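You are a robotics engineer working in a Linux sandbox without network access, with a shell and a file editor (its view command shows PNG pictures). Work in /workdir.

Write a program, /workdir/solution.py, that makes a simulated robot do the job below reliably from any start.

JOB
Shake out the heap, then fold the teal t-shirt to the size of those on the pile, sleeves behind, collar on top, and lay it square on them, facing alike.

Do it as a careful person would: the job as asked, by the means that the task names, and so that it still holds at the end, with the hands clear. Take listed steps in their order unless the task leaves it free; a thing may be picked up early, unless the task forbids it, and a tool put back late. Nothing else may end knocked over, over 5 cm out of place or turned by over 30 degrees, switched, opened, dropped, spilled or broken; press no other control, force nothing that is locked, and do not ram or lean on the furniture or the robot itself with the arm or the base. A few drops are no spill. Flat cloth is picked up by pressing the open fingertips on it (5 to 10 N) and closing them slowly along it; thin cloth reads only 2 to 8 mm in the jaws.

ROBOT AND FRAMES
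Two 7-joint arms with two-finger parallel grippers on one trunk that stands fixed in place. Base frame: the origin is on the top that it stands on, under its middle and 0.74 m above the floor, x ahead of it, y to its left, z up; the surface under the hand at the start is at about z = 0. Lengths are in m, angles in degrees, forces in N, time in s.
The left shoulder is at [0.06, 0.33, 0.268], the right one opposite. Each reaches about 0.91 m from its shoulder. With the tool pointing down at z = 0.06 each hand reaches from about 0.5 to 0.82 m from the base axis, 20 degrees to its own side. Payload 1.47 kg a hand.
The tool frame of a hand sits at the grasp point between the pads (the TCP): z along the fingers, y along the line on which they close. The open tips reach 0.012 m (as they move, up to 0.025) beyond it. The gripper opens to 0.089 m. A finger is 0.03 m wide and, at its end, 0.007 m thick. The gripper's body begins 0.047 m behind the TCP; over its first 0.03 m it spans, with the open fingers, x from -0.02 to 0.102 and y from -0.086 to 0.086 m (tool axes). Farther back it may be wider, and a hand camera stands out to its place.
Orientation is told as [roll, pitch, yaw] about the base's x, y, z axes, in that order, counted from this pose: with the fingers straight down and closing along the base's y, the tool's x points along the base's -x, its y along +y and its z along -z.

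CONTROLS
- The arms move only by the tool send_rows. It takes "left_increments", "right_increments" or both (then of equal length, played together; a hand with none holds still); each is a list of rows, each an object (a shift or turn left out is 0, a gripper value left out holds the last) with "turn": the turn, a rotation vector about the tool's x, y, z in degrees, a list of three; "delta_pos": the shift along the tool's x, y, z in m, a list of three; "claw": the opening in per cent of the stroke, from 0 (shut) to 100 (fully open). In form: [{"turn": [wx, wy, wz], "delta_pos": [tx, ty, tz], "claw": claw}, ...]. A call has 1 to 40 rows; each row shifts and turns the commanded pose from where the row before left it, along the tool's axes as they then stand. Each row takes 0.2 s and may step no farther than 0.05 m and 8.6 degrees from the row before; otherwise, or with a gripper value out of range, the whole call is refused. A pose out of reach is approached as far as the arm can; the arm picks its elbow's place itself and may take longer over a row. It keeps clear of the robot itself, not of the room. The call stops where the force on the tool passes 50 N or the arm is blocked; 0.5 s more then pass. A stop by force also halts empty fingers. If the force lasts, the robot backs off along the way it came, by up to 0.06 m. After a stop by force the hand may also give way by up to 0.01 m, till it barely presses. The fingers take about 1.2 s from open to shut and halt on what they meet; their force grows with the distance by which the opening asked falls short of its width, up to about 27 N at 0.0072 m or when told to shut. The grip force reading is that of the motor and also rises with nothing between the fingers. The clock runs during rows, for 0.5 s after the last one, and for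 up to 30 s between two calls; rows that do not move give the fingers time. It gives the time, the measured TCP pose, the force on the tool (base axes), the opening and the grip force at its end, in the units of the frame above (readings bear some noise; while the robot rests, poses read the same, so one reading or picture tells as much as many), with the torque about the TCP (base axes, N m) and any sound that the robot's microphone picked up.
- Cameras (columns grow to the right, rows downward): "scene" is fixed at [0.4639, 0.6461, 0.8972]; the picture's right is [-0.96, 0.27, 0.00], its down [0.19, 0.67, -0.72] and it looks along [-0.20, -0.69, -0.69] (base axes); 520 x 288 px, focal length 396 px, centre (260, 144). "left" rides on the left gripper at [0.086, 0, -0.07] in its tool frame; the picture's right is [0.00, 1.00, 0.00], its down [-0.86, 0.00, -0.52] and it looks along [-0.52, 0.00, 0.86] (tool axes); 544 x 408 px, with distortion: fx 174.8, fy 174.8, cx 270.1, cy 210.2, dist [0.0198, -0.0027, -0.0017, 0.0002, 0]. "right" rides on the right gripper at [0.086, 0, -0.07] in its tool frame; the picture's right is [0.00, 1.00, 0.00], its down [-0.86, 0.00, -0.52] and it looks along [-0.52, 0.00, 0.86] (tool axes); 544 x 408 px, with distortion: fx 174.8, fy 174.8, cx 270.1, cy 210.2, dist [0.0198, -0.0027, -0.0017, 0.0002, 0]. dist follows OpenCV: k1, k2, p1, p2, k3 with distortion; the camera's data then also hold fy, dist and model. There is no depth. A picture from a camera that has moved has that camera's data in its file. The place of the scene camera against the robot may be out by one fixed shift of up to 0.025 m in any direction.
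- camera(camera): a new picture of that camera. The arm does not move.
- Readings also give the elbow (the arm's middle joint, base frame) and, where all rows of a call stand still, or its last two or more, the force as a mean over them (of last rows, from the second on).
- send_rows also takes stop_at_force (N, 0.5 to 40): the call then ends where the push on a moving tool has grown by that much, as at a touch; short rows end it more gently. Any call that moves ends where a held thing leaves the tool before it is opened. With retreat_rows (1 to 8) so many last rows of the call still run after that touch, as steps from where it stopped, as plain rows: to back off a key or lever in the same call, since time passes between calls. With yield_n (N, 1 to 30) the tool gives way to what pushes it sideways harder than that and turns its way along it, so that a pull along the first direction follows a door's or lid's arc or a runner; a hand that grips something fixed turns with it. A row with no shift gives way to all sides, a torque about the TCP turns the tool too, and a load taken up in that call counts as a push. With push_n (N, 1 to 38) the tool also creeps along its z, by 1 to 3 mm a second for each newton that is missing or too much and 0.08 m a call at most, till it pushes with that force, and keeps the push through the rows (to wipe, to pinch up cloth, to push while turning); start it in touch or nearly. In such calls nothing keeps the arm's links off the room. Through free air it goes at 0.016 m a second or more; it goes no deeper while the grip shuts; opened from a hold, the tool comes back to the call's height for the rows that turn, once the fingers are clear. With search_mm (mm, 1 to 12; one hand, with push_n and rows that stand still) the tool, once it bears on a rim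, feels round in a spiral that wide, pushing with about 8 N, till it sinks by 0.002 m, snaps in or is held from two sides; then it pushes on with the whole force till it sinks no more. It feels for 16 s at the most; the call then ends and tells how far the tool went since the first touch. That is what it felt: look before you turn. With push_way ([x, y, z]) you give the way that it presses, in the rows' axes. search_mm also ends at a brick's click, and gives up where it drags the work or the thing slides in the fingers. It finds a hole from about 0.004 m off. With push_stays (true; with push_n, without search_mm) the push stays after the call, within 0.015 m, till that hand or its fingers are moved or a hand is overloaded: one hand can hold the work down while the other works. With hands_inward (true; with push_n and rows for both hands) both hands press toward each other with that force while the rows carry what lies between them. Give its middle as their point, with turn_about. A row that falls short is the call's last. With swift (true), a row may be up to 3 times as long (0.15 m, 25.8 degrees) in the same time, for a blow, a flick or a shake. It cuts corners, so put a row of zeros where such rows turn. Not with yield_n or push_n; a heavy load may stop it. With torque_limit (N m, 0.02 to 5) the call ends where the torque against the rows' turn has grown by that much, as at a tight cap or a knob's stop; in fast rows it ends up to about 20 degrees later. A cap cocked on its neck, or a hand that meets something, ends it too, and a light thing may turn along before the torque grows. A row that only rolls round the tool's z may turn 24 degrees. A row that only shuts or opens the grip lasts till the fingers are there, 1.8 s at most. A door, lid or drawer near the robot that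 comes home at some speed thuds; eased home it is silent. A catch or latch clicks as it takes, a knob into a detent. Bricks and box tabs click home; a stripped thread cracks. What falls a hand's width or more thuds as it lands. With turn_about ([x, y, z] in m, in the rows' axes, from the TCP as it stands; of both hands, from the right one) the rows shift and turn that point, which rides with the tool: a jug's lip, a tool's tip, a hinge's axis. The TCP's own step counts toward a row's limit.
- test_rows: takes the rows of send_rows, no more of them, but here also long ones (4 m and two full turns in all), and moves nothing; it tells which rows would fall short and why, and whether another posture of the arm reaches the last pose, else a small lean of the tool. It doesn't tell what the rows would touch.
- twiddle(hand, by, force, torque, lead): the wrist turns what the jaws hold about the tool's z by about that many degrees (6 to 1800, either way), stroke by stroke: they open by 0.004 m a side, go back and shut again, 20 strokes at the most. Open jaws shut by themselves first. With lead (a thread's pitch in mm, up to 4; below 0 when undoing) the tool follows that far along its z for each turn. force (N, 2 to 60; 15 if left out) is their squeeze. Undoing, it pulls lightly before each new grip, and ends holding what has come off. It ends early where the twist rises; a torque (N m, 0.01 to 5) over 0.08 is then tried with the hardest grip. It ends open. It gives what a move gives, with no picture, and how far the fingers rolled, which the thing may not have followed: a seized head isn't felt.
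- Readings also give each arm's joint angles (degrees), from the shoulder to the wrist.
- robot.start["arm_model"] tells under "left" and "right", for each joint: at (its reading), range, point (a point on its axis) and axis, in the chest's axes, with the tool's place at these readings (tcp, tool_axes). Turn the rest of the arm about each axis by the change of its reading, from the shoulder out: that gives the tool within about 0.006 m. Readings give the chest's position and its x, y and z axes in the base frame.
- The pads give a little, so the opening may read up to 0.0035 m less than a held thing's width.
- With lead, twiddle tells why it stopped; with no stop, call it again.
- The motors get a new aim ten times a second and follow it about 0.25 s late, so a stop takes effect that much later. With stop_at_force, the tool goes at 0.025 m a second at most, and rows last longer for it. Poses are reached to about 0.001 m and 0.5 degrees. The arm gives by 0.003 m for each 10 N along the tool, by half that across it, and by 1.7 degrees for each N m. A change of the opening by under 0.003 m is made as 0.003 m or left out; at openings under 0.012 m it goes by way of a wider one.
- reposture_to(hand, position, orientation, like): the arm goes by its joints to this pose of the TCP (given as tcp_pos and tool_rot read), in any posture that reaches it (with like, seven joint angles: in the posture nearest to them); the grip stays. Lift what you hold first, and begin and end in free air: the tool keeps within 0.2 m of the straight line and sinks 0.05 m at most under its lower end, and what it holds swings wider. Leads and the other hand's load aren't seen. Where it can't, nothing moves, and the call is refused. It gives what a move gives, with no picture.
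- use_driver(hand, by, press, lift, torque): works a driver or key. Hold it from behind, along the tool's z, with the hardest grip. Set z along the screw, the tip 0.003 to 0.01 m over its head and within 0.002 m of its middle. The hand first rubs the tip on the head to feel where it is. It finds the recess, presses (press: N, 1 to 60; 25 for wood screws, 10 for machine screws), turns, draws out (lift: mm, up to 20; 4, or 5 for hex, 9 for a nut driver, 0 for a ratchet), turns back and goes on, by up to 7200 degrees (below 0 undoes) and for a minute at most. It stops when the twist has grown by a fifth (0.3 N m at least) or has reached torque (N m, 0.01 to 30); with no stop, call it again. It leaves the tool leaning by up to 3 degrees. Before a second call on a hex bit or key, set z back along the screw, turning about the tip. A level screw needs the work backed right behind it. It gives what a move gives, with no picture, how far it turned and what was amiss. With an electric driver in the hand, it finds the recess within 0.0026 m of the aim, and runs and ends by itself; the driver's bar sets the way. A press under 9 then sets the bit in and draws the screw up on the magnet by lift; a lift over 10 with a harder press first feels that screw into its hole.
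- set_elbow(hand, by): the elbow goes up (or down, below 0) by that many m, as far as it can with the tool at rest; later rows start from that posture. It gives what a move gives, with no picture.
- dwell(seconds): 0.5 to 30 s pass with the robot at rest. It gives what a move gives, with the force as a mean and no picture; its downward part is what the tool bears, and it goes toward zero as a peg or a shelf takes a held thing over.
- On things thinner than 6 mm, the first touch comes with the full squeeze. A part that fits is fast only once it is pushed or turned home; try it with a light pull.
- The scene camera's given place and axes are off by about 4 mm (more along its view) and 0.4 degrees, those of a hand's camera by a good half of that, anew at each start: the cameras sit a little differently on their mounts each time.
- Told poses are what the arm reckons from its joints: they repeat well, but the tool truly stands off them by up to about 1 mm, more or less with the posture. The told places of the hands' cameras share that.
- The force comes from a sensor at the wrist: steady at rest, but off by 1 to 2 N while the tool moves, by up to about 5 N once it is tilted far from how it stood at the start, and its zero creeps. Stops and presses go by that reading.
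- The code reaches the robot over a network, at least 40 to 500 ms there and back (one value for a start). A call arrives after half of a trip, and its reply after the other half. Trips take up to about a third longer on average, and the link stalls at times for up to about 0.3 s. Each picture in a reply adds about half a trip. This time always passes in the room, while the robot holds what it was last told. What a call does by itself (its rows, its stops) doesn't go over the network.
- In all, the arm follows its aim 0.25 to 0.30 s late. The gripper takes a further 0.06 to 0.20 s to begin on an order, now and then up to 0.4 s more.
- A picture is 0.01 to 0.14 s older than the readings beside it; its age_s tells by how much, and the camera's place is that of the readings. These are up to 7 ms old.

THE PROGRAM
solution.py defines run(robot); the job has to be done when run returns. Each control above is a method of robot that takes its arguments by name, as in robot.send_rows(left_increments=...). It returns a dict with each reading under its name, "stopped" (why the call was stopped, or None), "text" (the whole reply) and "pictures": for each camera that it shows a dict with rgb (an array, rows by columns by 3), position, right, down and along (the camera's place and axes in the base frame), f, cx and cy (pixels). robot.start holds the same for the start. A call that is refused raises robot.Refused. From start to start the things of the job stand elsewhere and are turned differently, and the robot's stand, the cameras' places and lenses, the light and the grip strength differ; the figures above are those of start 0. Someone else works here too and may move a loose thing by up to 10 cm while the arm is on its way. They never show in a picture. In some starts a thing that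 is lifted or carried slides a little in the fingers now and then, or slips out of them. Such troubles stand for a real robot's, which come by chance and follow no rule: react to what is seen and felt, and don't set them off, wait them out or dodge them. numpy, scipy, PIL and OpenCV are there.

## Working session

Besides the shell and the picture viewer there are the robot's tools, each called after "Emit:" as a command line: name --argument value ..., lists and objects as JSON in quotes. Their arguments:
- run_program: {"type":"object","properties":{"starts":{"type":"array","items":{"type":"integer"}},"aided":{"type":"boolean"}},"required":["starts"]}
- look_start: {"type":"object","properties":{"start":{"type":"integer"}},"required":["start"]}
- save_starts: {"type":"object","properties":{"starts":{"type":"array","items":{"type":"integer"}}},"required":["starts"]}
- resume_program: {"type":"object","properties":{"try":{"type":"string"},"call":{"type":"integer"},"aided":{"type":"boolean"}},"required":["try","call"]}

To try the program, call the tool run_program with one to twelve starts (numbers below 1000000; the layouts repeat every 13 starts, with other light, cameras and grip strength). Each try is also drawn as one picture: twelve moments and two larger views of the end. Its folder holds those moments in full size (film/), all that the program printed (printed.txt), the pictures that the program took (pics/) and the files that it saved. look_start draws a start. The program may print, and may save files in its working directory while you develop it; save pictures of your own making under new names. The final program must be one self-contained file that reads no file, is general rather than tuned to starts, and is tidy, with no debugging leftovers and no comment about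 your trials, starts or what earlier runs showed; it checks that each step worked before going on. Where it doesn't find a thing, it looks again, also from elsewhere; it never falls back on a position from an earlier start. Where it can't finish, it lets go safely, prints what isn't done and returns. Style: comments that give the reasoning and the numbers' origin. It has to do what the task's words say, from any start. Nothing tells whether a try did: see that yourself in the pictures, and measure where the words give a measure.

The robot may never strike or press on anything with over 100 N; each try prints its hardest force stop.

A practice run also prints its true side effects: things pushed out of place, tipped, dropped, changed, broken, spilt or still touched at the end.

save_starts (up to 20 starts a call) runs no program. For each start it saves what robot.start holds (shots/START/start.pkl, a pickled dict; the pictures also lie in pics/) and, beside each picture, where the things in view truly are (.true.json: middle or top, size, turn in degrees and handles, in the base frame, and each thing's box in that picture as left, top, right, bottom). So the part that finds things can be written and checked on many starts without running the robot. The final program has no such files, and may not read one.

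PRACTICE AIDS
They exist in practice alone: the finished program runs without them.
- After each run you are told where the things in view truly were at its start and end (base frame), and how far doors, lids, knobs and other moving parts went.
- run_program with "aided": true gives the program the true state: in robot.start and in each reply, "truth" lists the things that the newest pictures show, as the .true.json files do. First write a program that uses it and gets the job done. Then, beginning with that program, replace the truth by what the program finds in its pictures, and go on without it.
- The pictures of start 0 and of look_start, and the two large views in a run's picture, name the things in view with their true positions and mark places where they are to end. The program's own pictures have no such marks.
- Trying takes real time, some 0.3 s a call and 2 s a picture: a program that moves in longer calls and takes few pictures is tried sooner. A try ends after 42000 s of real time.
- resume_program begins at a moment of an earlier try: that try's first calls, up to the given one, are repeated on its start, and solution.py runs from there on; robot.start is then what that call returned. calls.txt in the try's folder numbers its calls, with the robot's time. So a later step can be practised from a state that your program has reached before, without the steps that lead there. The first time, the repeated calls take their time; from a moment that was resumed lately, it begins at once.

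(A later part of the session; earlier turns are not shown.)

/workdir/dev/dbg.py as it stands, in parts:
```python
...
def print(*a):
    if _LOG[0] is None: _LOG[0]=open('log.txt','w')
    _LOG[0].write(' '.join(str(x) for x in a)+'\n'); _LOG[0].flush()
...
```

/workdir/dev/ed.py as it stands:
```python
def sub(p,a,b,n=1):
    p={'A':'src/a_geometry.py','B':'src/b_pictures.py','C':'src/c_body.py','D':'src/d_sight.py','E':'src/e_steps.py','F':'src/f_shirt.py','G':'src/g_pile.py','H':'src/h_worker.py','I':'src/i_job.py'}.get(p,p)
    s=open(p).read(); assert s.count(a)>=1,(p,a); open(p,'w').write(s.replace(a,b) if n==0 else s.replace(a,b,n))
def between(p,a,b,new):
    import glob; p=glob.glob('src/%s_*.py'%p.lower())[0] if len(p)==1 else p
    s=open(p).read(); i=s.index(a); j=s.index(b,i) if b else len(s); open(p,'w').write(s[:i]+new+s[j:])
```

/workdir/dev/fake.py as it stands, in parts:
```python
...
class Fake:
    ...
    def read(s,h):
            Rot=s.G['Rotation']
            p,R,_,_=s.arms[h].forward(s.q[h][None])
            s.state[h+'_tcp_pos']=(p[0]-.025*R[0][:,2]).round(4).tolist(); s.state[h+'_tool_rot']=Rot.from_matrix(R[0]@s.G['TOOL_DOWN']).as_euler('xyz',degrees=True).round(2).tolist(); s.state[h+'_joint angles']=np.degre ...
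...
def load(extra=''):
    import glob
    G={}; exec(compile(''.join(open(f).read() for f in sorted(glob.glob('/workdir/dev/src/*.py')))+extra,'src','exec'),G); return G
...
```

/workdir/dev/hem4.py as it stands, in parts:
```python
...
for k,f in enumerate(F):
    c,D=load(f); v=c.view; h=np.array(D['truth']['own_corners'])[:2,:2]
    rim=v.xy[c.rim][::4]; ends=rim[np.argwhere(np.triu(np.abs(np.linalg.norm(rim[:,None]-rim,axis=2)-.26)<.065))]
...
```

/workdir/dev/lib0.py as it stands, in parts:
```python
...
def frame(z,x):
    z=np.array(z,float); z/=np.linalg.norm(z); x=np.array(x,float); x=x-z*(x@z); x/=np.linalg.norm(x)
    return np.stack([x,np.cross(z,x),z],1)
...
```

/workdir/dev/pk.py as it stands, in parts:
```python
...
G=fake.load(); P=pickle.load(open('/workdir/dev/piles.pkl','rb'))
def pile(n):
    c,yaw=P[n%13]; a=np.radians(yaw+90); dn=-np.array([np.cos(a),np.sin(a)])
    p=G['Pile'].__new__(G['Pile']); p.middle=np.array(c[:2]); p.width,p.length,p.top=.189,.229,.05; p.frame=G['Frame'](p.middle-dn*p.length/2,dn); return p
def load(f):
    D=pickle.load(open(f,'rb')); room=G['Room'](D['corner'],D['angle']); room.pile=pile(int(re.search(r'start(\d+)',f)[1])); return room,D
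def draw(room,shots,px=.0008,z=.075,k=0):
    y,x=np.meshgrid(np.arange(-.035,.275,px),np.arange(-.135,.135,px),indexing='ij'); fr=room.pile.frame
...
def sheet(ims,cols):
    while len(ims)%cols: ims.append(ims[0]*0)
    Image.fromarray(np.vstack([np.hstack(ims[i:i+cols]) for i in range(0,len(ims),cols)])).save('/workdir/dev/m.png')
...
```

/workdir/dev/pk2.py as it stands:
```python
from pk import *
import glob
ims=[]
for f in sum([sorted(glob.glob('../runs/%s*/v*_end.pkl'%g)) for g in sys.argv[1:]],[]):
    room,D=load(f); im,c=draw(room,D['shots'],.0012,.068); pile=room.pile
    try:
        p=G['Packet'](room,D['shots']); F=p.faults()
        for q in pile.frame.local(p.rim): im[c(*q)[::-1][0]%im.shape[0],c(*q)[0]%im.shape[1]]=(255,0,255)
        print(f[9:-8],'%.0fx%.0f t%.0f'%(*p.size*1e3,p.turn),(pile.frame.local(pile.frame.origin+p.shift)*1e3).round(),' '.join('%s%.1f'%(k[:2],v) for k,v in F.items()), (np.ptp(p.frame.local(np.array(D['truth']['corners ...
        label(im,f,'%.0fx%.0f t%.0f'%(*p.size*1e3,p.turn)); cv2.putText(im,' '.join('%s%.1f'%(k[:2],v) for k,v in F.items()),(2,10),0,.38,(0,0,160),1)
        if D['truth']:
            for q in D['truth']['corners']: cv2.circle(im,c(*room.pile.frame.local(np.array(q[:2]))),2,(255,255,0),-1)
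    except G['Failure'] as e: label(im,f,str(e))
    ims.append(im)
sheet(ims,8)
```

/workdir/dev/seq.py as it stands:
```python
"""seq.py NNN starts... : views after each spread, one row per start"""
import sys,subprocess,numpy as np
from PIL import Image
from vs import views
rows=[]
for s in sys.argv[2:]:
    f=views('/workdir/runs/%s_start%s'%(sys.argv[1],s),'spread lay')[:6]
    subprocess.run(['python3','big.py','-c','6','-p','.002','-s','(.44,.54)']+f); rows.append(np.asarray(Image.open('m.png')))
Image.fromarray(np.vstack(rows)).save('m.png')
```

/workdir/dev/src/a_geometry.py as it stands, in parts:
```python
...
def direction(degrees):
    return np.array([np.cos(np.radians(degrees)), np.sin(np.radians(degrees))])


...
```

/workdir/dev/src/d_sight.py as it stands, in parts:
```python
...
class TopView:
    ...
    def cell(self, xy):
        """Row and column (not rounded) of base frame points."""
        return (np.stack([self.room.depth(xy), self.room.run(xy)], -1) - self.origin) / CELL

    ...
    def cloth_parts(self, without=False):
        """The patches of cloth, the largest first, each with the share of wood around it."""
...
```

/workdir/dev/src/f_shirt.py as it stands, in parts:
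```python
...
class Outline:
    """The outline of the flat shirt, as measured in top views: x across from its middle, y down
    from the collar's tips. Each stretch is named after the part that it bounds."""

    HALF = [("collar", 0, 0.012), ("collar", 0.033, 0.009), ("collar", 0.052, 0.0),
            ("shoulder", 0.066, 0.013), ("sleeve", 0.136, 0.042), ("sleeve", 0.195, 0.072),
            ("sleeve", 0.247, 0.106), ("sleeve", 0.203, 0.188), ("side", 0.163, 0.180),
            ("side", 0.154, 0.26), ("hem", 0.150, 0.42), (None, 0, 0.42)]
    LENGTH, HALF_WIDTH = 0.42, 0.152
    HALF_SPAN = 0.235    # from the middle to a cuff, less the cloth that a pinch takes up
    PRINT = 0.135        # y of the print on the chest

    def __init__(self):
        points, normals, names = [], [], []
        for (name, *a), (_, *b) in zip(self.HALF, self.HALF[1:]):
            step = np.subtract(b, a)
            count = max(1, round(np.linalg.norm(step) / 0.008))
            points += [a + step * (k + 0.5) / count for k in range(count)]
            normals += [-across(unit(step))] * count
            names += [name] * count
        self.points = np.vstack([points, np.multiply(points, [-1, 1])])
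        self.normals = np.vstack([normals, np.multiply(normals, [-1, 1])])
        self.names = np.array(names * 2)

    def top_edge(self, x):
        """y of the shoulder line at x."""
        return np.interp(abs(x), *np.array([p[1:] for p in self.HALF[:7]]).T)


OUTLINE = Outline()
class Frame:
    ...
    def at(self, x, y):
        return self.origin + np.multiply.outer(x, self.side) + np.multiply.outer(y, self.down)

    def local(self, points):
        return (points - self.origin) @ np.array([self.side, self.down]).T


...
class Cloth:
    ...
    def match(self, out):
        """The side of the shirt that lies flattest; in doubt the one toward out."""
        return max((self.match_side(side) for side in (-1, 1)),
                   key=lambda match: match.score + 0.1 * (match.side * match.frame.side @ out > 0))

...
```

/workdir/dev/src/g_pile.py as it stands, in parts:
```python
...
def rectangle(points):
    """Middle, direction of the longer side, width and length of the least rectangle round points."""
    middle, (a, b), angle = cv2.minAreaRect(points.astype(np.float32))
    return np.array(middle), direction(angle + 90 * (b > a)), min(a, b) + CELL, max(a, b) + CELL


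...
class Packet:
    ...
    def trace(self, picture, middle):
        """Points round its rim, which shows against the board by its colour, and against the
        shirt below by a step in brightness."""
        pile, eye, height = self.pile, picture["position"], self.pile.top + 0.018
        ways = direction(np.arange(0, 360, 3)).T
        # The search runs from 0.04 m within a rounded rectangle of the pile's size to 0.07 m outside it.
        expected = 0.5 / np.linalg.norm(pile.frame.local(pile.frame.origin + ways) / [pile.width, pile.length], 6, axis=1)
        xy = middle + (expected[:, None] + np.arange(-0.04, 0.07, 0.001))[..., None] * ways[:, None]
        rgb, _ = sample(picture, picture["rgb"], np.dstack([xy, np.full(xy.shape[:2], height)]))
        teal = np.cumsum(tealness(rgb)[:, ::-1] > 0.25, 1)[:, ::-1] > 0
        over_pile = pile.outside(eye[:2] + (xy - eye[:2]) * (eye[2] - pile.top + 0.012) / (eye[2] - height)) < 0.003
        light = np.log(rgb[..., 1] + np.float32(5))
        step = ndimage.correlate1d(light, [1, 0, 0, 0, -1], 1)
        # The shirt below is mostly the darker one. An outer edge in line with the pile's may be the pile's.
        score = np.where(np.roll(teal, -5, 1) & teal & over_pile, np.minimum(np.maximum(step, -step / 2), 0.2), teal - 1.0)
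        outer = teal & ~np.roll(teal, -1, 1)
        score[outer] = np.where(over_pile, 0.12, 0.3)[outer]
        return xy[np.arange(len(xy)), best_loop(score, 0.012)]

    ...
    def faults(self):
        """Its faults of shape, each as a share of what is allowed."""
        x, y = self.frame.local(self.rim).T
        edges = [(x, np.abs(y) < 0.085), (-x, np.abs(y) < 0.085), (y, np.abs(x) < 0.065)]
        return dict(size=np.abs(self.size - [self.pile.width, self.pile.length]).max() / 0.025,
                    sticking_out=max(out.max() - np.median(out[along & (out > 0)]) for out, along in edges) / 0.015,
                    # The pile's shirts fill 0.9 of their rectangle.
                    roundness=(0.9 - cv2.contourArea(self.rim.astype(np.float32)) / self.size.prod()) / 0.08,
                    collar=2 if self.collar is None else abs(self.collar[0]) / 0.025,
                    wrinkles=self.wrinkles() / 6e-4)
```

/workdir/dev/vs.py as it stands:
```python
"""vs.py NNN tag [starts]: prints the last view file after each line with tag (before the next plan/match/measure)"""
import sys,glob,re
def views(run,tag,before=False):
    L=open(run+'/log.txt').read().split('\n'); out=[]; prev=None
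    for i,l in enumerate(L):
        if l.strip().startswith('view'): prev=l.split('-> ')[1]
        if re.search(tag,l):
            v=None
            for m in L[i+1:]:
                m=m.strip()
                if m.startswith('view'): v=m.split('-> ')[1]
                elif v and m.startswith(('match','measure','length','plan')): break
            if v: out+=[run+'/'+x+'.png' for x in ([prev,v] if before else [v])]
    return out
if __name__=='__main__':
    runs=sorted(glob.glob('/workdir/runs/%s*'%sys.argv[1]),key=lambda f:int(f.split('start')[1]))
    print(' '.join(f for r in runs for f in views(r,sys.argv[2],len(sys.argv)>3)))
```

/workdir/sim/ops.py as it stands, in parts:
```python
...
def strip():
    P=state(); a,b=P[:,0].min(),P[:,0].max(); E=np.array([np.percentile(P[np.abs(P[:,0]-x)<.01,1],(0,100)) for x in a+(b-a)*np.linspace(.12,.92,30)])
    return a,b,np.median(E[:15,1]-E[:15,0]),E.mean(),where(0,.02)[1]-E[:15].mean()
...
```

```bash
cd /workdir/dev && cat > /tmp/e.py <<'E'
from ed import *
sub('G','self.pile.top + 0.018','self.pile.top + 0.024')
sub('G',"""                    # The pile's shirts fill 0.9 of their rectangle.
                    roundness=(0.9 - cv2.contourArea(self.rim.astype(np.float32)) / self.size.prod()) / 0.08,""","""                    # The pile's shirts fill 0.92 of their rectangle.
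                    roundness=(0.92 - cv2.contourArea(self.rim.astype(np.float32)) / self.size.prod()) / 0.1,""")
sub('G','/ 6e-4','/ 8e-4')
sub('pk.py',"return room,D\n","""L=open(f.rsplit('/',1)[0]+'/log.txt').read(); L=L[:L.index(f.rsplit('/',1)[1][:-4])]; m=re.findall(r'pile=mid \\[ *(\\S+) +(\\S+) *\\] w(\\S+) l(\\S+) top(\\S+) yaw(\\S+)',L)
    if m:
        x,y,w,l,t,yaw=map(float,m[-1]); p=room.pile; p.middle=np.array([x,y]); p.width,p.length,p.top=w,l,t; dn=-G['direction'](yaw+90); p.frame=G['Frame'](p.middle-dn*l/2,dn)
    return room,D
""")
E
PYTHONPATH=. python3 /tmp/e.py; python3 pk2.py 017 | awk 'NR%3==0'; grep -h "pile pile=" ../runs/017*/log.txt | awk '{print $(NF-3),$(NF-2),$(NF-1)}' | tr '\n' ';'; echo; python3 seq.py 017 $(seq 50 61) | cut -c1-900
```

```text
17_start50/v33 186x220 t-4 [-9. -5.] si0.2 st0.3 ro0.6 co0.1 wr0.5 [190. 194.]
17_start51/v25 195x234 t1 [-5. -2.] si0.4 st1.2 ro1.1 co0.5 wr0.9 [197. 207.]
17_start54/v15 170x235 t-6 [-5.  8.] si0.6 st0.5 ro0.3 co0.2 wr0.0 [166. 207.]
17_start54/v27 177x228 t1 [8. 1.] si0.3 st0.4 ro0.3 co0.2 wr0.3 [181. 202.]
17_start56/v26 180x226 t7 [-5. 58.] si0.3 st1.8 ro1.7 co0.0 wr0.0 [177. 186.]
17_start58/v27 182x220 t2 [-4. -3.] si0.2 st0.4 ro0.6 co0.5 wr1.1 [184. 191.]
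17_start59/v19 179x229 t-0 [ 4. 10.] si0.3 st0.6 ro0.6 co0.0 wr0.5 [174. 205.]
17_start59/v31 184x228 t3 [-1.  8.] si0.2 st0.6 ro0.3 co0.2 wr0.1 [181. 203.]
17_start60/v29 188x243 t-7 [-8. -3.] si0.6 st0.3 ro0.2 co0.3 wr0.0 [180. 215.]
w0.185 l0.224 top0.045;w0.186 l0.224 top0.043;w0.187 l0.225 top0.036;w0.185 l0.225 top0.039;w0.185 l0.224 top0.037;w0.185 l0.223 top0.039;w0.185 l0.226 top0.042;w0.187 l0.225 top0.041;w0.185 l0.223 top0.042;w0.184 l0.222 top0.045;w0.185 l0.223 top0.035;w0.185 l0.224 top0.036;w0.187 l0.224 top0.042;w0.188 l0.224 top0.043;w0.187 l0.223 top0.044;w0.186 l0.225 top0.042;w0.187 l0.225 top0.043;w0.186 l0.225 top0.044;w0.187 l0.224 top0.041;w0.187 l0.223 top0.041;w0.186 l0.224 top0.039;w0.186 l0.227 top0.036;w0.185 l0.225 top0.039;
```

```bash
cd /workdir/dev && cat seq.py | head -20; python3 sm.py 017 | cut -c1-1100
```

```text
"""seq.py NNN starts... : views after each spread, one row per start"""
import sys,subprocess,numpy as np
from PIL import Image
from vs import views
rows=[]
for s in sys.argv[2:]:
    f=views('/workdir/runs/%s_start%s'%(sys.argv[1],s),'spread lay')[:6]
    subprocess.run(['python3','big.py','-c','6','-p','.002','-s','(.44,.54)']+f); rows.append(np.asarray(Image.open('m.png')))
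Image.fromarray(np.vstack(rows)).save('m.png')
50 t 494 real 8163 : M.023/.26 L.18 L.23 L.29 L.33 FAILED shirt stays tangled M.041/.33 L.42 S.45 flip+1 M.095/.71p S.32 tuck-1 sh(len1.7) M.106/.61p S.31 tuck+1 sh() cr(.004 .104 .115 .274) S.36 tuck-1 sh() cr(.001 .089 .090 .216) second [.174x.440x.004]@324 RIDGE GAPS=[8.0] TILTS=[0] GATHERED GAP=8.400 PACKET THICKNESS=0.038 SHIFT=[-0.008 -0.001] COLLAR=[-0.022  0.018] OVERHANG=[ 0.009  0.002 -0.011  0.005] PACKET THICKNESS=0.042 SHIFT=[-0.009 -0.014] COLLAR=[-0.018  0.004] OVERHANG=[ 0.017  0.005 -0.013 -0.001] PACKET THICKNESS=0.039 SHIFT=[-0.006 -0.018] COLLAR=[-0.012 -0.004] OVERHANG=[ 0.013  0.006 -0.012 -0.006] PACKET THICKNESS=0.040 SHIFT=[ 0.    -0.018] COLLAR=[-0.004 -0.004] OVERHANG=[ 0.013  0.007 -0.007 -0.005] END time limit
51 t 435 real 7235 : M.027/.30 L.44 S.43 flip+1 M.077/.74p flap S.32 tuck-1 sh(len1.5,hem3.5) M.112/.59p S.35 tuck+1 sh() cr(.008 .101 .104 .279) S.36 tuck-1 sh() cr(.001 .090 .093 .250) second [.175x.436x.008]@225 RIDGE GAPS=[6.4] TILTS=[0] GATHERED GAP=5.300 PACKET THICKNESS=0.034 SHIFT=[-0.004 -0.004] COLLAR=[-0.016  0.014] OVERHANG=[-0.005  0.017 -0.009  0.007] PACKET THICKNESS=0.033 SHIFT=[-0.003 -0.017] COLLAR=[0.008 0.002] OVERHANG=[0.009 0.008 0.001 0.003] PACKET THICKNESS=0.032 SHIFT=[-0.003 -0.011] COLLAR=[0.008 0.008] OVERHANG=[0.012 0.005 0.005 0.006] PACKET THICKNESS=0.032 SHIFT=[ 0.008 -0.013] COLLAR=[0.018 0.008] OVERHANG=[0.004 0.003 0.012 0.006] FETCHED  M.028/.33 END time limit
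52 t 537 real 8183 : M.028/.31 L.36 S.37 flip+1 M.054/.40p L.39 S.41 flip+1 M.074/.41 S.26 flip-1 M.118/.54p L.39 S.45 flip+1 M.076/.47 L.43 S.45 flip+1 M.078/.57 S.24 flip+1 sh(len2.5) M.090/.63p S.31 tuck-1 sh(len1.3) M.112/.73p S.34 tuck+1 sh() cr(.003 .105 .117 .297) S.36 tuck-1 sh() cr(.006 .079 .086 .234) second [.169x.421x.008]@485 RIDGE GAPS=[8.8, 7.7] TILTS=[12, 36] GATHERED GAP=7.700 END time limit
53 t 450 real 7204 : M.027/.29 L.38 S.39 flip+1 M.104/.47 S.25 flip-1 M.127/.55 S.35 flip-1 M.104/.67 S.35 flip-1 M.115/.58 S.35 flip-1 sh() cr(.006 .124 .153 .314) S.36 tuck+1 sh() cr(.003 .114 .096 .260) S.36 tuck-1 sh() cr(.010 .085 .106 .239) second [.178x.431x.010]@337 RIDGE GAPS=[6.3] TILTS=[0] GATHERED GAP=8.100 FAILED print of the top shirt on the pile was not seen FETCHED  M.025/.33 END time limit
54 t 439 real 7211 : M.027/.30 L.40 S.45 flip+1 M.081/.75p S.35 tuck-1 sh() cr(.006 .098 .114 .268) S.36 tuck+1 sh() cr(.004 .093 .085 .219) second [.168x.430x.005]@191 RIDGE GAPS=[4.8] TILTS=[0] GATHERED GAP=8.000 PACKET THICKNESS=0.040 SHIFT=[-0.009 -0.005] COLLAR=[-0.026  0.018] OVERHANG=[ 0.003 -0.003 -0.008  0.015] PACKET THICKNESS=0.038 SHIFT=[ 0.    -0.014] COLLAR=[-0.002  0.012] OVERHANG=[-0.003  0.001 -0.006  0.005] PACKET THICKNESS=0.039 SHIFT=[ 0.013 -0.017] COLLAR=[0.018 0.01 ] OVERHANG=[-0.014  0.002  0.006  0.004] PACKET THICKNESS=0.040 SHIFT=[ 0.008 -0.016] COLLAR=[0.016 0.006] OVERHANG=[-0.013  0.002  0.006  0.004] FETCHED  M.033/.34p END time limit
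55 t 498 real 8161 : M.026/.31 L.26 L.39 S.43 flip+1 M.069/.44 L.27 L.32 L.43 S.45 flip+1 M.103/.57 S.35 flip+1 sh() cr(.005 .109 .141 .309) S.36 tuck-1 sh(hem1.6,cor1.6,pri1.5) M.103/.59p S.34 tuck+1 sh() cr(.003 .101 .118 .269) S.36 tuck-1 sh() cr(.001 .093 .087 .213) second [.182x.433x.004]@409 RIDGE GAPS=[7.6, 8.4] TILTS=[-36, -11] GATHERED GAP=7.600 PACKET THICKNESS=0.043 SHIFT=[-0.011  0.001] COLLAR=[-0.004  0.022] OVERHANG=[-0.004 -0.002  0.003  0.005] END time limit
56 t 473 real 7730 : M.027/.31 L.22 L.30 L.43 S.45 flip+1 M.086/.67 flap S.35 flip+1 sh(len1.1,hem2.4,cor1.3) M.101/.67p S.35 tuck-1 sh() cr(.003 .105 .116 .289) S.36 tuck+1 sh() cr(.007 .094 .092 .236) second [.176x.431x.005]@273 RIDGE GAPS=[8.4, 8.0] TILTS=[-13, -36] GATHERED GAP=7.600 PACKET THICKNESS=0.046 SHIFT=[-0.007  0.05 ] COLLAR=[-0.006  0.02 ] OVERHANG=[ 0.005 -0.013 -0.017  0.064] PACKET THICKNESS=0.041 SHIFT=[0.004 0.054] COLLAR=[0.012 0.016] OVERHANG=[-0.004 -0.013 -0.005  0.062] PACKET THICKNESS=0.039 SHIFT=[0.014 0.056] COLLAR=[0.03  0.036] OVERHANG=[-0.004 -0.013  0.     0.063] PACKET THICKNESS=0.041 SHIFT=[0.009 0.055] COLLAR=[-0.004  0.022] OVERHANG=[-0.003 -0.013 -0.004  0.062] FETCHED  M.039/.46p END time limit
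57 t 587 real 8239 : M.027/.29 L.40 S.41 flip+1 M.060/.45 S.18 flip-1 M.066/.41 L.44 S.45 flip+1 M.086/.70p flap S.33 tuck-1 sh(len2.5,cor1.6,pri2.0) M.089/.61p S.22 tuck+1 sh(len2.5,cor1.2) M.086/.59p S.32 tuck-1 sh(len2.4) M.100/.68p S.34 tuck+1 sh(cor1.4) M.112/.69p S.35 tuck-1 sh() cr(.014 .100 .115 .279) S.36 tuck+1 sh() cr(.006 .112 .094 .253) S.36 tuck-1 sh() cr(.002 .095 .105 .256) second [.188x.444x.003]@509 no pile pile was not seen whole RIDGE GAPS=[6.9, 5.9] TILTS=[-12, -36] GATHERED GAP=10.900 END time limit
58 t 552 real 8096 : no pile pile was not seen whole M.027/.30 L.36 S.37 flip+1 M.076/.62p S.35 tuck-1 M.073/.47p FAILED arms have no room for spreading the shirt M.073/.47p L.42 S.44 flip+1 M.070/.32p S.23 flip-1 M.102/.56 S.33 flip-1 sh() cr(.004 .118 .137 .266) S.35 tuck+1 sh() cr(.005 .114 .099 .249) S.36 tuck-1 sh() cr(.006 .090 .098 .239) second [.172x.440x.009]@409 RIDGE GAPS=[6.3] TILTS=[0] GATHERED GAP=7.800 PACKET THICKNESS=0.041 SHIFT=[-0.015 -0.003] COLLAR=[-0.012  0.016] OVERHANG=[ 0.002  0.001 -0.006 -0.004] PACKET THICKNESS=0.036 SHIFT=[-0.006 -0.019] COLLAR=[0.014 0.002] OVERHANG=[ 0.001  0.006  0.01  -0.009] PACKET THICKNESS=0.033 SHIFT=[ 0.003 -0.024] COLLAR=[ 0.028 -0.002] OVERHANG=[ 0.002  0.009  0.013 -0.011] END time limit
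59 t 450 real 7437 : M.028/.33 L.39 S.43 flip+1 M.082/.70p flap S.30 tuck-1 sh(len1.5,hem3.6,pri1.0) M.108/.59p S.35 tuck+1 sh() cr(.004 .114 .118 .288) S.36 tuck-1 sh() cr(.002 .094 .097 .250) second [.183x.439x.002]@236 RIDGE GAPS=[8.4, 8.8] TILTS=[36, 0] GATHERED GAP=8.000 PACKET THICKNESS=0.038 SHIFT=[ 0.002 -0.002] COLLAR=[0.002 0.016] OVERHANG=[-0.007 -0.008 -0.001  0.013] PACKET THICKNESS=0.035 SHIFT=[ 0.004 -0.001] COLLAR=[0.014 0.022] OVERHANG=[-0.008 -0.004  0.004  0.012] PACKET THICKNESS=0.035 SHIFT=[ 0.007 -0.001] COLLAR=[0.02  0.022] OVERHANG=[-0.008 -0.004  0.006  0.012] PACKET THICKNESS=0.035 SHIFT=[-0.003 -0.001] COLLAR=[0.01  0.022] OVERHANG=[-0.002 -0.004  0.001  0.012] FETCHED  M.033/.36 END time limit
60 t 431 real 7236 : M.025/.25 L.41 S.43 flip+1 M.081/.69p flap S.34 tuck-1 sh(len1.5,hem2.6) M.107/.59p S.31 tuck+1 sh() cr(.006 .118 .113 .287) S.36 tuck-1 sh() cr(.007 .089 .097 .221) second [.174x.426x.005]@219 RIDGE GAPS=[9.2, 9.9] TILTS=[24, 0] GATHERED GAP=6.000 PACKET THICKNESS=0.041 SHIFT=[-0.01  -0.009] COLLAR=[-0.024  0.012] OVERHANG=[0.01  0.008 0.007 0.013] PACKET THICKNESS=0.036 SHIFT=[-0.018 -0.015] COLLAR=[-0.034  0.01 ] OVERHANG=[ 0.021  0.014 -0.004  0.008] PACKET THICKNESS=0.033 SHIFT=[-0.015 -0.016] COLLAR=[-0.028  0.01 ] OVERHANG=[ 0.018  0.014 -0.004  0.008] PACKET THICKNESS=0.038 SHIFT=[-0.009 -0.018] COLLAR=[-0.022  0.008] OVERHANG=[ 0.014  0.014 -0.002  0.006] FETCHED  M.028/.30p END time limit
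61 t 421 real 7230 : M.028/.35 STOP( stopped in row 10 (left hand): the held thin) FAILED why=stopped in row 10 (left hand): the held thing lef M.041/.46 L.35 ## left hand out of reach, appro L.33 L.38 S.41 flip+1 M.058/.40 S.22 flip-1 M.079/.42 L.36 S.41 flip+1 M.060/.43 L.40 S.43 flip+1 M.051/.36 L.35 L.38 S.41 flip+1 M.060/.39 FAILED arms have no room for spreading the shirt M.060/.42 END time limit
```

```bash
cd /workdir/dev && python3 seq.py 017 52 53 57 61 58
```

```text
(no output)
```

View /workdir/dev/m.png

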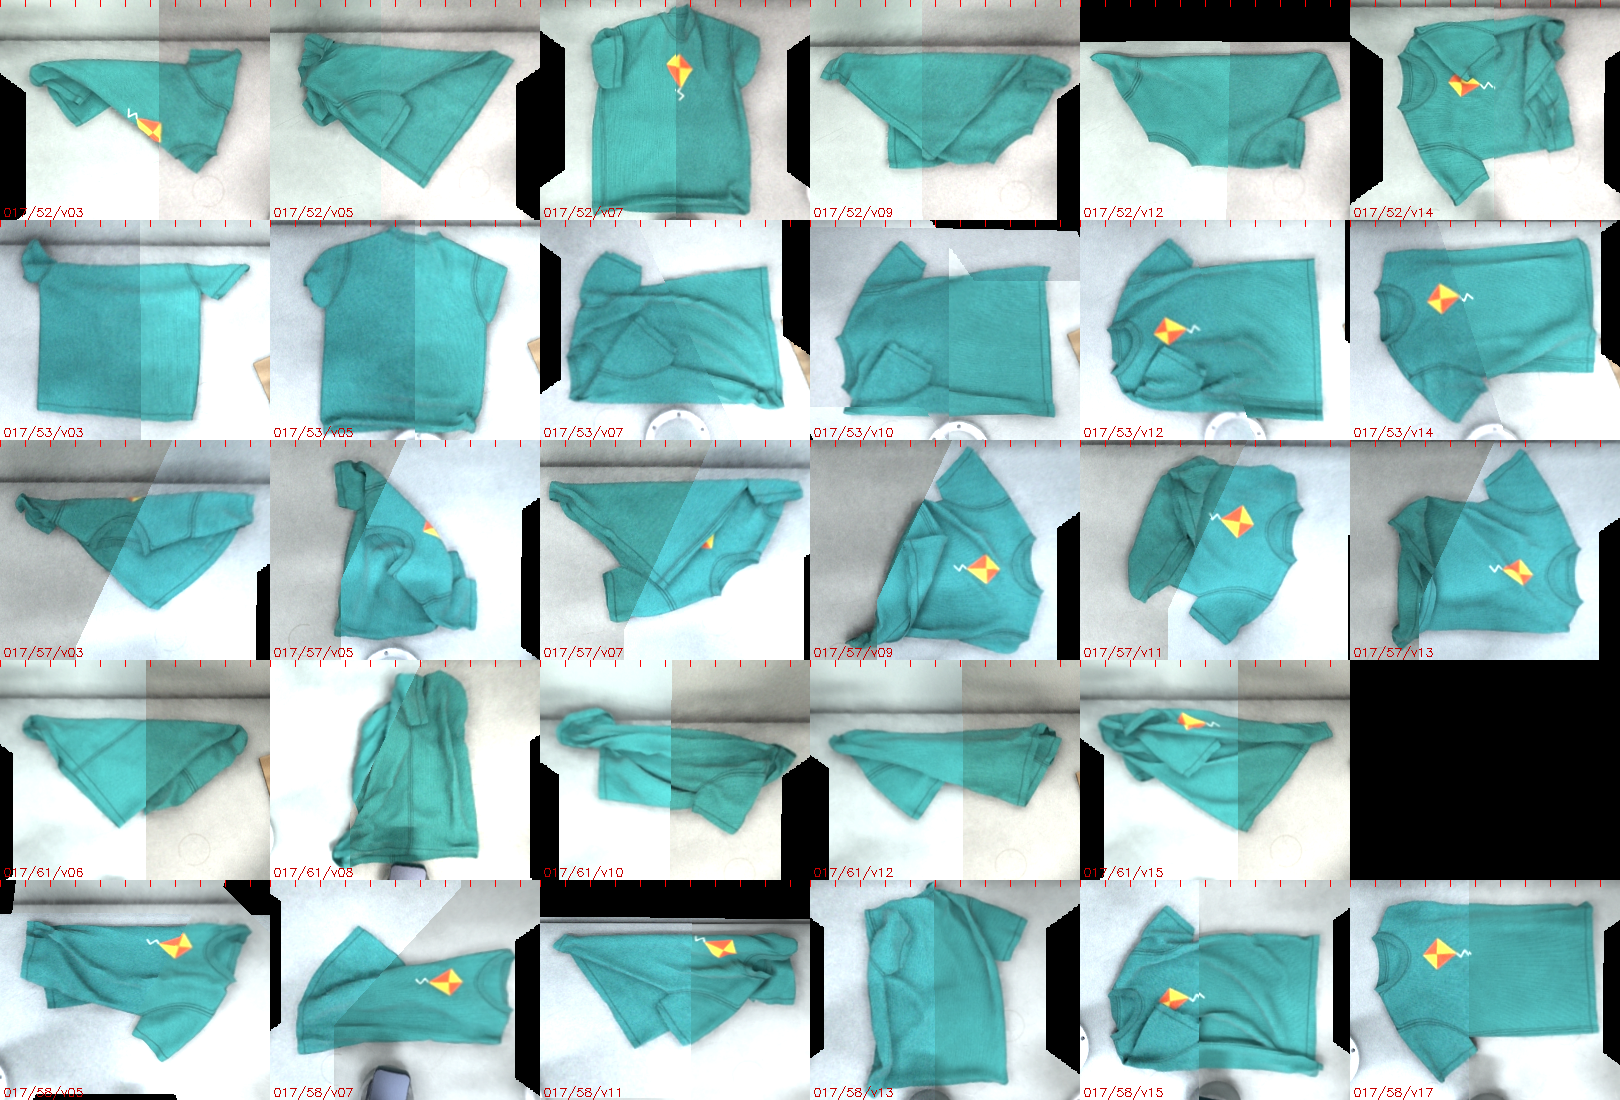

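```bash
cd /workdir/dev && for s in 52 53 57; do echo == $s; grep -E "^    (match|flap|spread|view|sheet|stretched)" ../runs/017_start$s/log.txt | cut -c5-250 | sed 's/cloth=//; s/seen=[0-9.]* //' | awk -v s=$s '(s==52&&NR>=14&&NR<=16)||(s==53&&NR>=10&&NR<=22)||(s==57&&NR>=15&&NR<=27)'; done; sed -n '76,194p' src/f_shirt.py
```

```text
== 52
spread lay=flip-1 pitch=[-30, -29]
view A0.118 print1 | h (0.440 0.260 0.005) (0.447 0.529 0.002) (0.125 0.536 0.001) (0.095 0.284 0.016) n (0.050 0.391 0.002) open 0.81 top 0.038 -> v07_view
match A0.118 print1 match=(0.054 0.307 0.000) -163.0 side-1 s0.54 0.65 0.38 0.72 0.54 0.38
== 53
view A0.127 print0 | h (0.408 0.533 0.002) (0.423 0.232 0.013) (0.117 0.208 0.003) (0.099 0.542 0.001) n (0.018 0.414 0.003) open 0.87 top 0.028 -> v05_view
match A0.127 print0 match=(0.016 0.343 0.000) -172.4 side-1 s0.55 0.43 0.77 0.80 0.25 0.20
flap top=False
stretched width=0.355 site=[0.413 0.389] start=0.390
spread lay=flip-1 pitch=[-6, -7]
view A0.104 print0 | h (0.367 0.618 0.008) (0.138 0.608 0.002) (0.107 0.270 0.003) (0.230 0.336 0.009) n (0.350 0.207 0.004) open 0.72 top 0.032 -> v07_view
match A0.104 print0 match=(0.364 0.210 0.000) -78.6 side-1 s0.67 0.85 0.96 0.78 0.96 0.76
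flap top=False
stretched width=0.354 site=[0.413 0.389] start=0.390
spread lay=flip-1 pitch=[-10, -10]
view A0.113 print0 | h (0.125 0.590 0.002) (0.386 0.610 0.006) (0.266 0.270 0.012) (0.084 0.302 0.001) n (0.297 0.184 0.002) open 0.78 top 0.025 -> v09_view
view A0.115 print0 | h (0.125 0.590 0.002) (0.386 0.610 0.006) (0.266 0.270 0.012) (0.084 0.302 0.001) n (0.297 0.184 0.002) open 0.78 top 0.025 -> v10_view
match A0.115 print0 match=(0.304 0.182 0.000) -86.2 side-1 s0.58 0.90 0.97 0.42 0.40 0.98
== 57
view A0.086 print1 | h (0.242 0.424 0.009) (0.077 0.225 0.004) (0.315 0.341 0.006) (0.063 0.708 0.016) n (0.220 0.579 0.006) open 0.58 top 0.028 -> v07_view
match A0.086 print1 match=(0.233 0.585 0.000) 40.9 side-1 s0.70 0.90 0.99 0.91 0.37 0.00
flap top=True
stretched width=0.332 site=[0.47  0.405] start=0.405
spread lay=tuck-1 pitch=[5, 16]
view A0.089 print1 | h (0.233 0.413 0.023) (0.415 0.312 0.001) (0.404 0.587 0.001) (0.035 0.550 0.008) n (0.264 0.668 0.003) open 0.62 top 0.039 -> v09_view
sheet A0.089 print1 frame=(0.261 0.676 0.000) 60.1 collar=0 length=2.500 hem=0.000 corner=1.678 print=2.064
match A0.089 print1 match=(0.265 0.680 0.000) 96.8 side1 s0.61 0.74 0.96 0.86 0.12 0.00
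flap top=False
stretched width=0.226 site=[0.47 0.43] start=0.430
spread lay=tuck+1 pitch=[8, 9]
view A0.086 print1 | h (0.082 0.357 0.028) (0.313 0.315 0.002) (0.400 0.480 0.009) (0.133 0.516 0.001) n (0.184 0.607 0.003) open 0.59 top 0.046 -> v11_view
sheet A0.086 print1 frame=(0.185 0.614 0.000) 77.3 collar=0 length=2.500 hem=0.000 corner=1.245 print=0.098
    def tip_near(self, point, inset):
        """Where to pinch the tip at a point of the rim, and the way that it points. The place
        lies inset within the rim, if the tip is wide enough, so that both fingers stand on cloth."""
        away = np.linalg.norm(self.points - point, axis=1)
        fit = np.minimum(-self.distance[self.mask], inset) - 0.2 * away - (away > away.min() + 2 * inset)
        return self.points[np.argmax(fit)], unit(point - self.points[away < away.min() + 0.07].mean(0))

    def nearest(self, point, inset=0.0):
        """The nearest place that lies at least inset within the rim."""
        lacking = np.maximum(0, inset + self.distance[self.mask])
        return self.points[np.argmin(np.linalg.norm(self.points - point, axis=1) + 10 * lacking)]

    def farthest(self, way):
        reach = self.points @ way
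        return self.points[reach > reach.max() - 0.004].mean(0)

    def edge(self, point, out, within=0.05):
        """Where the cloth ends on the line through point along out, over a finger's width."""
        along, beside = ((self.points - point) @ np.array([out, across(out)]).T).T
        near = (np.abs(along) < within)
        ends = [along[near & (np.abs(beside - b) < 0.004)].max(initial=-within) for b in (-0.01, 0, 0.01)]
        return point + out * np.median(ends)

    def corner(self, out, down):
        """The corner that points between out and down, from straight lines through its two edges."""
        tip = self.farthest(unit(out + down))
        (a, b), (c, d) = ([self.edge(tip - back * way, other) for back in (0.045, 0.11)]
                          for way, other in ((out, down), (down, out)))
        return Corner(crossing([a, c], [b, d]), unit(a - b), unit(c - d))

    def sharpest(self, count=6):
        """Points of the rim with the least cloth around them: most often sleeves and corners."""
        around = ndimage.gaussian_filter(self.mask.astype(np.float32), 0.022 / CELL)[self.rim]
        found = []
        for point in self.view.xy[self.rim][np.argsort(around)]:
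            if len(found) < count and all(np.linalg.norm(point - other) > 0.05 for other in found):
                found.append(point)
        return found

    def hem(self):
        """The ends of the hem, if most of it lies open to view; else None.

        It is a straight stretch of the rim with stitches, a tenth darker, about 0.011 m within."""
        rim = self.view.xy[self.rim][::4]
        ends = rim[np.argwhere(np.triu(np.abs(np.linalg.norm(rim[:, None] - rim, axis=2) - 0.26) < 0.065))]
        lines = np.linspace(ends[:, 0], ends[:, 1], 30, axis=1)
        # The edge toward the wall is the fold by which the shirt was held.
        lines = lines[(np.abs(self.view.at(self.distance, lines)).max(1) < 0.016)
                      & (self.view.at(self.outward, lines).mean(1) @ self.view.room.ahead < 0.7)]
        if not len(lines):
            return None
        out = self.view.at(self.outward, lines)
        edge = lines - out * self.view.at(self.distance, lines)[..., None]
        dark = np.max([self.view.darker(edge - within * out, out) for within in np.arange(0.007, 0.024, CELL)], 0)
        stitched = (dark > 0.04).mean(1)
        best = np.argmax((stitched - 0.3) * np.linalg.norm(lines[:, 0] - lines[:, -1], axis=1))
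        note("hem", stitched=stitched[best])
        return lines[best, [0, -1]] if stitched[best] > 0.75 else None

    def agreement(self, placings, slack):
        """How well each point of the outline meets the rim (0 to 1), for placings (n by 3: the
        collar's place and the heading toward the hem)."""
        down = direction(placings[:, 2]).T
        axes = np.stack([-across(down.T).T, down], 1)
        points = placings[:, None, :2] + OUTLINE.points @ axes
        facing = (self.view.at(self.outward, points) * (OUTLINE.normals @ axes)).sum(-1)
        return np.exp(-(self.view.at(self.distance, points) / slack) ** 2) * np.clip((facing - 0.6) / 0.3, 0, 1)

    def match(self, out):
        """The side of the shirt that lies flattest; in doubt the one toward out."""
        return max((self.match_side(side) for side in (-1, 1)),
                   key=lambda match: match.score + 0.1 * (match.side * match.frame.side @ out > 0))

    def match_side(self, side):
        """Lays the outline on the silhouette so that most of one side meets the rim. Collar,
        shoulder and sleeve count most, as folds may mimic the straight parts."""
        own = OUTLINE.points[:, 0] * side > 0
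        weights = {"collar": (2, 2), "shoulder": (1, 2), "sleeve": (0.3, 1.5), "side": (0, 0.7), "hem": (0.3, 0.7)}
        weight = np.array([weights[name][int(mine)] for name, mine in zip(OUTLINE.names, own)])
        rim, outward = self.view.xy[self.rim][::3], self.outward[self.rim][::3]
        facing = np.degrees(np.arctan2(outward[:, 1], outward[:, 0]))
        # The middles of collar and cuff are tried at each point of the rim.
        placings = []
        for mark in ([0, 0.012], [side * 0.225, 0.147]):
            k = np.argmin(np.linalg.norm(OUTLINE.points - mark, axis=1))
            for turn in range(-20, 21, 5):
                down = facing + turn + 90 - heading(OUTLINE.normals[k])
                offset = OUTLINE.points[k, 0] * direction(down - 90) + OUTLINE.points[k, 1] * direction(down)
                placings.append(np.column_stack([rim - offset.T, down]))
        placings = np.vstack(placings)
        steps = np.stack(np.meshgrid(*[[-1, 0, 1]] * 3), -1).reshape(-1, 3) * [1, 1, 250]
        for keep, step, slack in ((60, 0.006, 0.014), (30, 0.004, 0.011), (10, 0.002, 0.009), (4, 0.001, 0.009)):
            best = placings[np.argsort(self.agreement(placings, slack) @ weight)[-keep:]]
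            placings = (best[:, None] + step * steps).reshape(-1, 3)
        best = placings[np.argmax(self.agreement(placings, 0.009) @ weight)]
        meets = self.agreement(best[None], 0.012)[0]
        return Match(Frame(best[:2], direction(best[2])), side, meets @ weight / weight.sum(),
                     {name: meets[(OUTLINE.names == name) & own].mean() for name in weights})

    def flap_on_top(self, match):
        """The direction of the crease, where the shirt is folded from the matched corner of its
        hem to the other sleeve and the hem's part lies on top; else None."""
        frame, side = match.frame, match.side
        if match.parts["side"] < 0.2 or self.view.at(self.mask, frame.at(-side * 0.06, 0.37)):
            return None
        tip, armpit = self.farthest(unit(frame.down + 0.7 * side * frame.side)), frame.at(-side * 0.158, 0.15)
        beyond = side * across(unit(tip - armpit))
        first, second = (self.edge(armpit + share * (tip - armpit), beyond, 0.08) for share in (0.2, 0.75))
        crease = unit(second - first)
        # The flap's side seam then casts a thin shadow, which is sought within 0.04 m of its place.
        shifts, along = np.arange(-0.04, 0.041, 0.002), np.linspace(0, 1, 30)
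        x = -side * (OUTLINE.HALF_WIDTH + shifts[:, None, None] * (1 - along) + shifts[:, None] * along)
        light = np.log(self.view.rgb[..., 1] + 5.0)
        before, on, after = (self.view.at(light, first + mirrored(frame.at(x + off, 0.23 + 0.14 * along) - first, crease))
                             for off in (-0.005, 0, 0.005))
        # It darkens the cloth by 5 to 12 per cent; smooth cloth varies by under 2.
        return crease if np.percentile((before + after) / 2 - on, 30, axis=-1).max() > 0.035 else None
```

```bash
cd /workdir/dev && cat > /tmp/e.py <<'E'
from ed import *
sub('F',"""        shoulder and sleeve count most, as folds may mimic the straight parts.\"\"\"
        own = OUTLINE.points[:, 0] * side > 0
        weights = {"collar": (2, 2), "shoulder": (1, 2), "sleeve": (0.3, 1.5), "side": (0, 0.7), "hem": (0.3, 0.7)}
""","""        shoulder and sleeve count most, as folds may mimic the straight parts.\"\"\"
        own = OUTLINE.points[:, 0] * side > 0
        weights = {"collar": (2, 2), "shoulder": (1, 2), "sleeve": (0.3, 1.5), "side": (0, 0.7), "hem": (0.3, 0.7)}
        if self.area > OUTLINE.OPEN_AREA:
            weights.update(side=(0.7, 1.5), hem=(1, 1.5))
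""")
sub('F',"""        # The middles of collar and cuff are tried at each point of the rim.
        placings = []
        for mark in ([0, 0.012], [side * 0.225, 0.147]):""","""        # The middles of collar, cuff and hem are tried at each point of the rim.
        placings = []
        for mark in ([0, 0.012], [side * 0.225, 0.147], [0, OUTLINE.LENGTH]):""")
sub('F',"""        placings = np.vstack(placings)
""","""        placings = np.vstack(placings)
        if self.print is not None:
            off = np.linalg.norm(placings[:, :2] + OUTLINE.PRINT * direction(placings[:, 2]).T - self.print, axis=1)
            placings = placings[off < off.min() + 0.05]
""")
sub('F',"""    PRINT = 0.135        # y of the print on the chest
""","""    PRINT = 0.135        # y of the print on the chest
    OPEN_AREA = 0.114    # four fifths of its area; a shirt that covers more has no large fold
""")
E
PYTHONPATH=. python3 /tmp/e.py; head -12 fake.py; cat > mt2.py <<'E'
import fake,glob,pickle,numpy as np,re,sys,multiprocessing as mp,cv2
from PIL import Image
G=fake.load(); O={}; exec(''.join(open(f).read() for f in sorted(glob.glob('old/c14/*.py'))),O)
fs=[]
for log in sorted(glob.glob('../runs/01[3457]*/log.txt')):
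    last=None; lay=None
    for l in open(log):
        if 'spread lay' in l: lay=l.split('=')[1].split()[0]
        if l.startswith('    view'): last=l.split('-> ')[1].strip()
        if l.startswith('    match') and lay: fs.append((log[:-7]+last+'.pkl',lay))
def one(a):
    f,lay=a; D=pickle.load(open(f,'rb')); out=[]
    for g in (O,G):
        room=g['Room'](D['corner'],D['angle']); v=g['TopView'](room,D['shots']); c=g['Cloth'](v,[m for m,w in v.cloth_parts() if w<.2][0]); m=c.match(room.ahead*(1 if lay.endswith('-1') else -1)); p=m.parts
        up=c.print is not None and (g is G or np.linalg.norm(m.frame.local(c.print)-[0,.135])<.065)
        known=m.score>.48 and p['collar']+p['sleeve']>1.05 or c.area>.088 and p['collar']>.7 and p['side']>.55 or g is G and c.area>.114
        use=c.area>.062 and (m.score>.42 if up else known and c.print is None)
        t=D['truth']; e1=np.linalg.norm(m.frame.at(0,.012)-t['neck'][:2]); e2=min(np.linalg.norm(m.frame.at(m.side*.15,.42)-q[:2]) for q in t['own_corners'][:2])
        im=np.clip(v.rgb*1.3,0,255).astype(np.uint8); P=g['OUTLINE'].points; P=P[P[:,0]*m.side>-.06]
        for q in v.cell(m.frame.at(*P.T)): cv2.circle(im,(int(q[1]),int(q[0])),1,(255,0,0) if use else (0,0,255),-1)
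        cc=int(v.cell(c.centre)[1]); im=cv2.resize(im[:270,max(0,cc-150):max(0,cc-150)+300],None,fx=.66,fy=.66,interpolation=cv2.INTER_AREA); cv2.putText(im,'%s %.2f'%(f[9:-9].replace('_start','/'),m.score),(2,172),0,.4,(200,0,0))
        out.append((bool(use),m.score,e1,e2,im))
    return f,c.area,c.print is not None,out
with mp.Pool(2) as p: R=p.map(one,fs)
ims=[]
for f,a,pr,(o,n) in R:
    if o[0]!=n[0] or (n[0] and (abs(o[2]-n[2])>.015 or abs(o[3]-n[3])>.03)): print(f[8:-9],'%.3f'%a,pr,*['| %d %.2f %.3f %.3f'%x[:4] for x in(o,n)]); ims+=[o[4],n[4]]
print(len(R)); import pk; pk.sheet(ims[:48],8)
E
time python3 mt2.py
```

```text
"""kinematic stand-in for the robot (no cloth)"""
import pickle,sys,numpy as np
sys.path.insert(0,'/workdir/dev')
class Fake:
    class Refused(Exception): pass
    def __init__(s,i,G):
        s.G=G; s.start=pickle.load(open(f'/workdir/shots/{i}/start.pkl','rb')); s.state={k:v for k,v in s.start.items() if k not in('pictures',)}
        s.arms={h:G['Arm'](s.start['arm_model'][h],np.array(s.start['chest position'])) for h in G['HANDS']}
        s.q={h:s.arms[h].at.copy() for h in s.arms}; s.clock=0; s.render=None
    def send_rows(s,**kw):
        Rot=s.G['Rotation']; n=0
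        for h in s.arms:
013_start15/v22 0.068 True | 0 0.49 0.037 0.089 | 1 0.44 0.070 0.066
013_start25/v10 0.108 True | 0 0.53 0.403 0.339 | 1 0.52 0.016 0.008
017_start52/v07 0.118 True | 0 0.54 0.082 0.057 | 1 0.53 0.023 0.022
190
real	1m15.891s
user	2m21.761s
sys	0m6.474s
```

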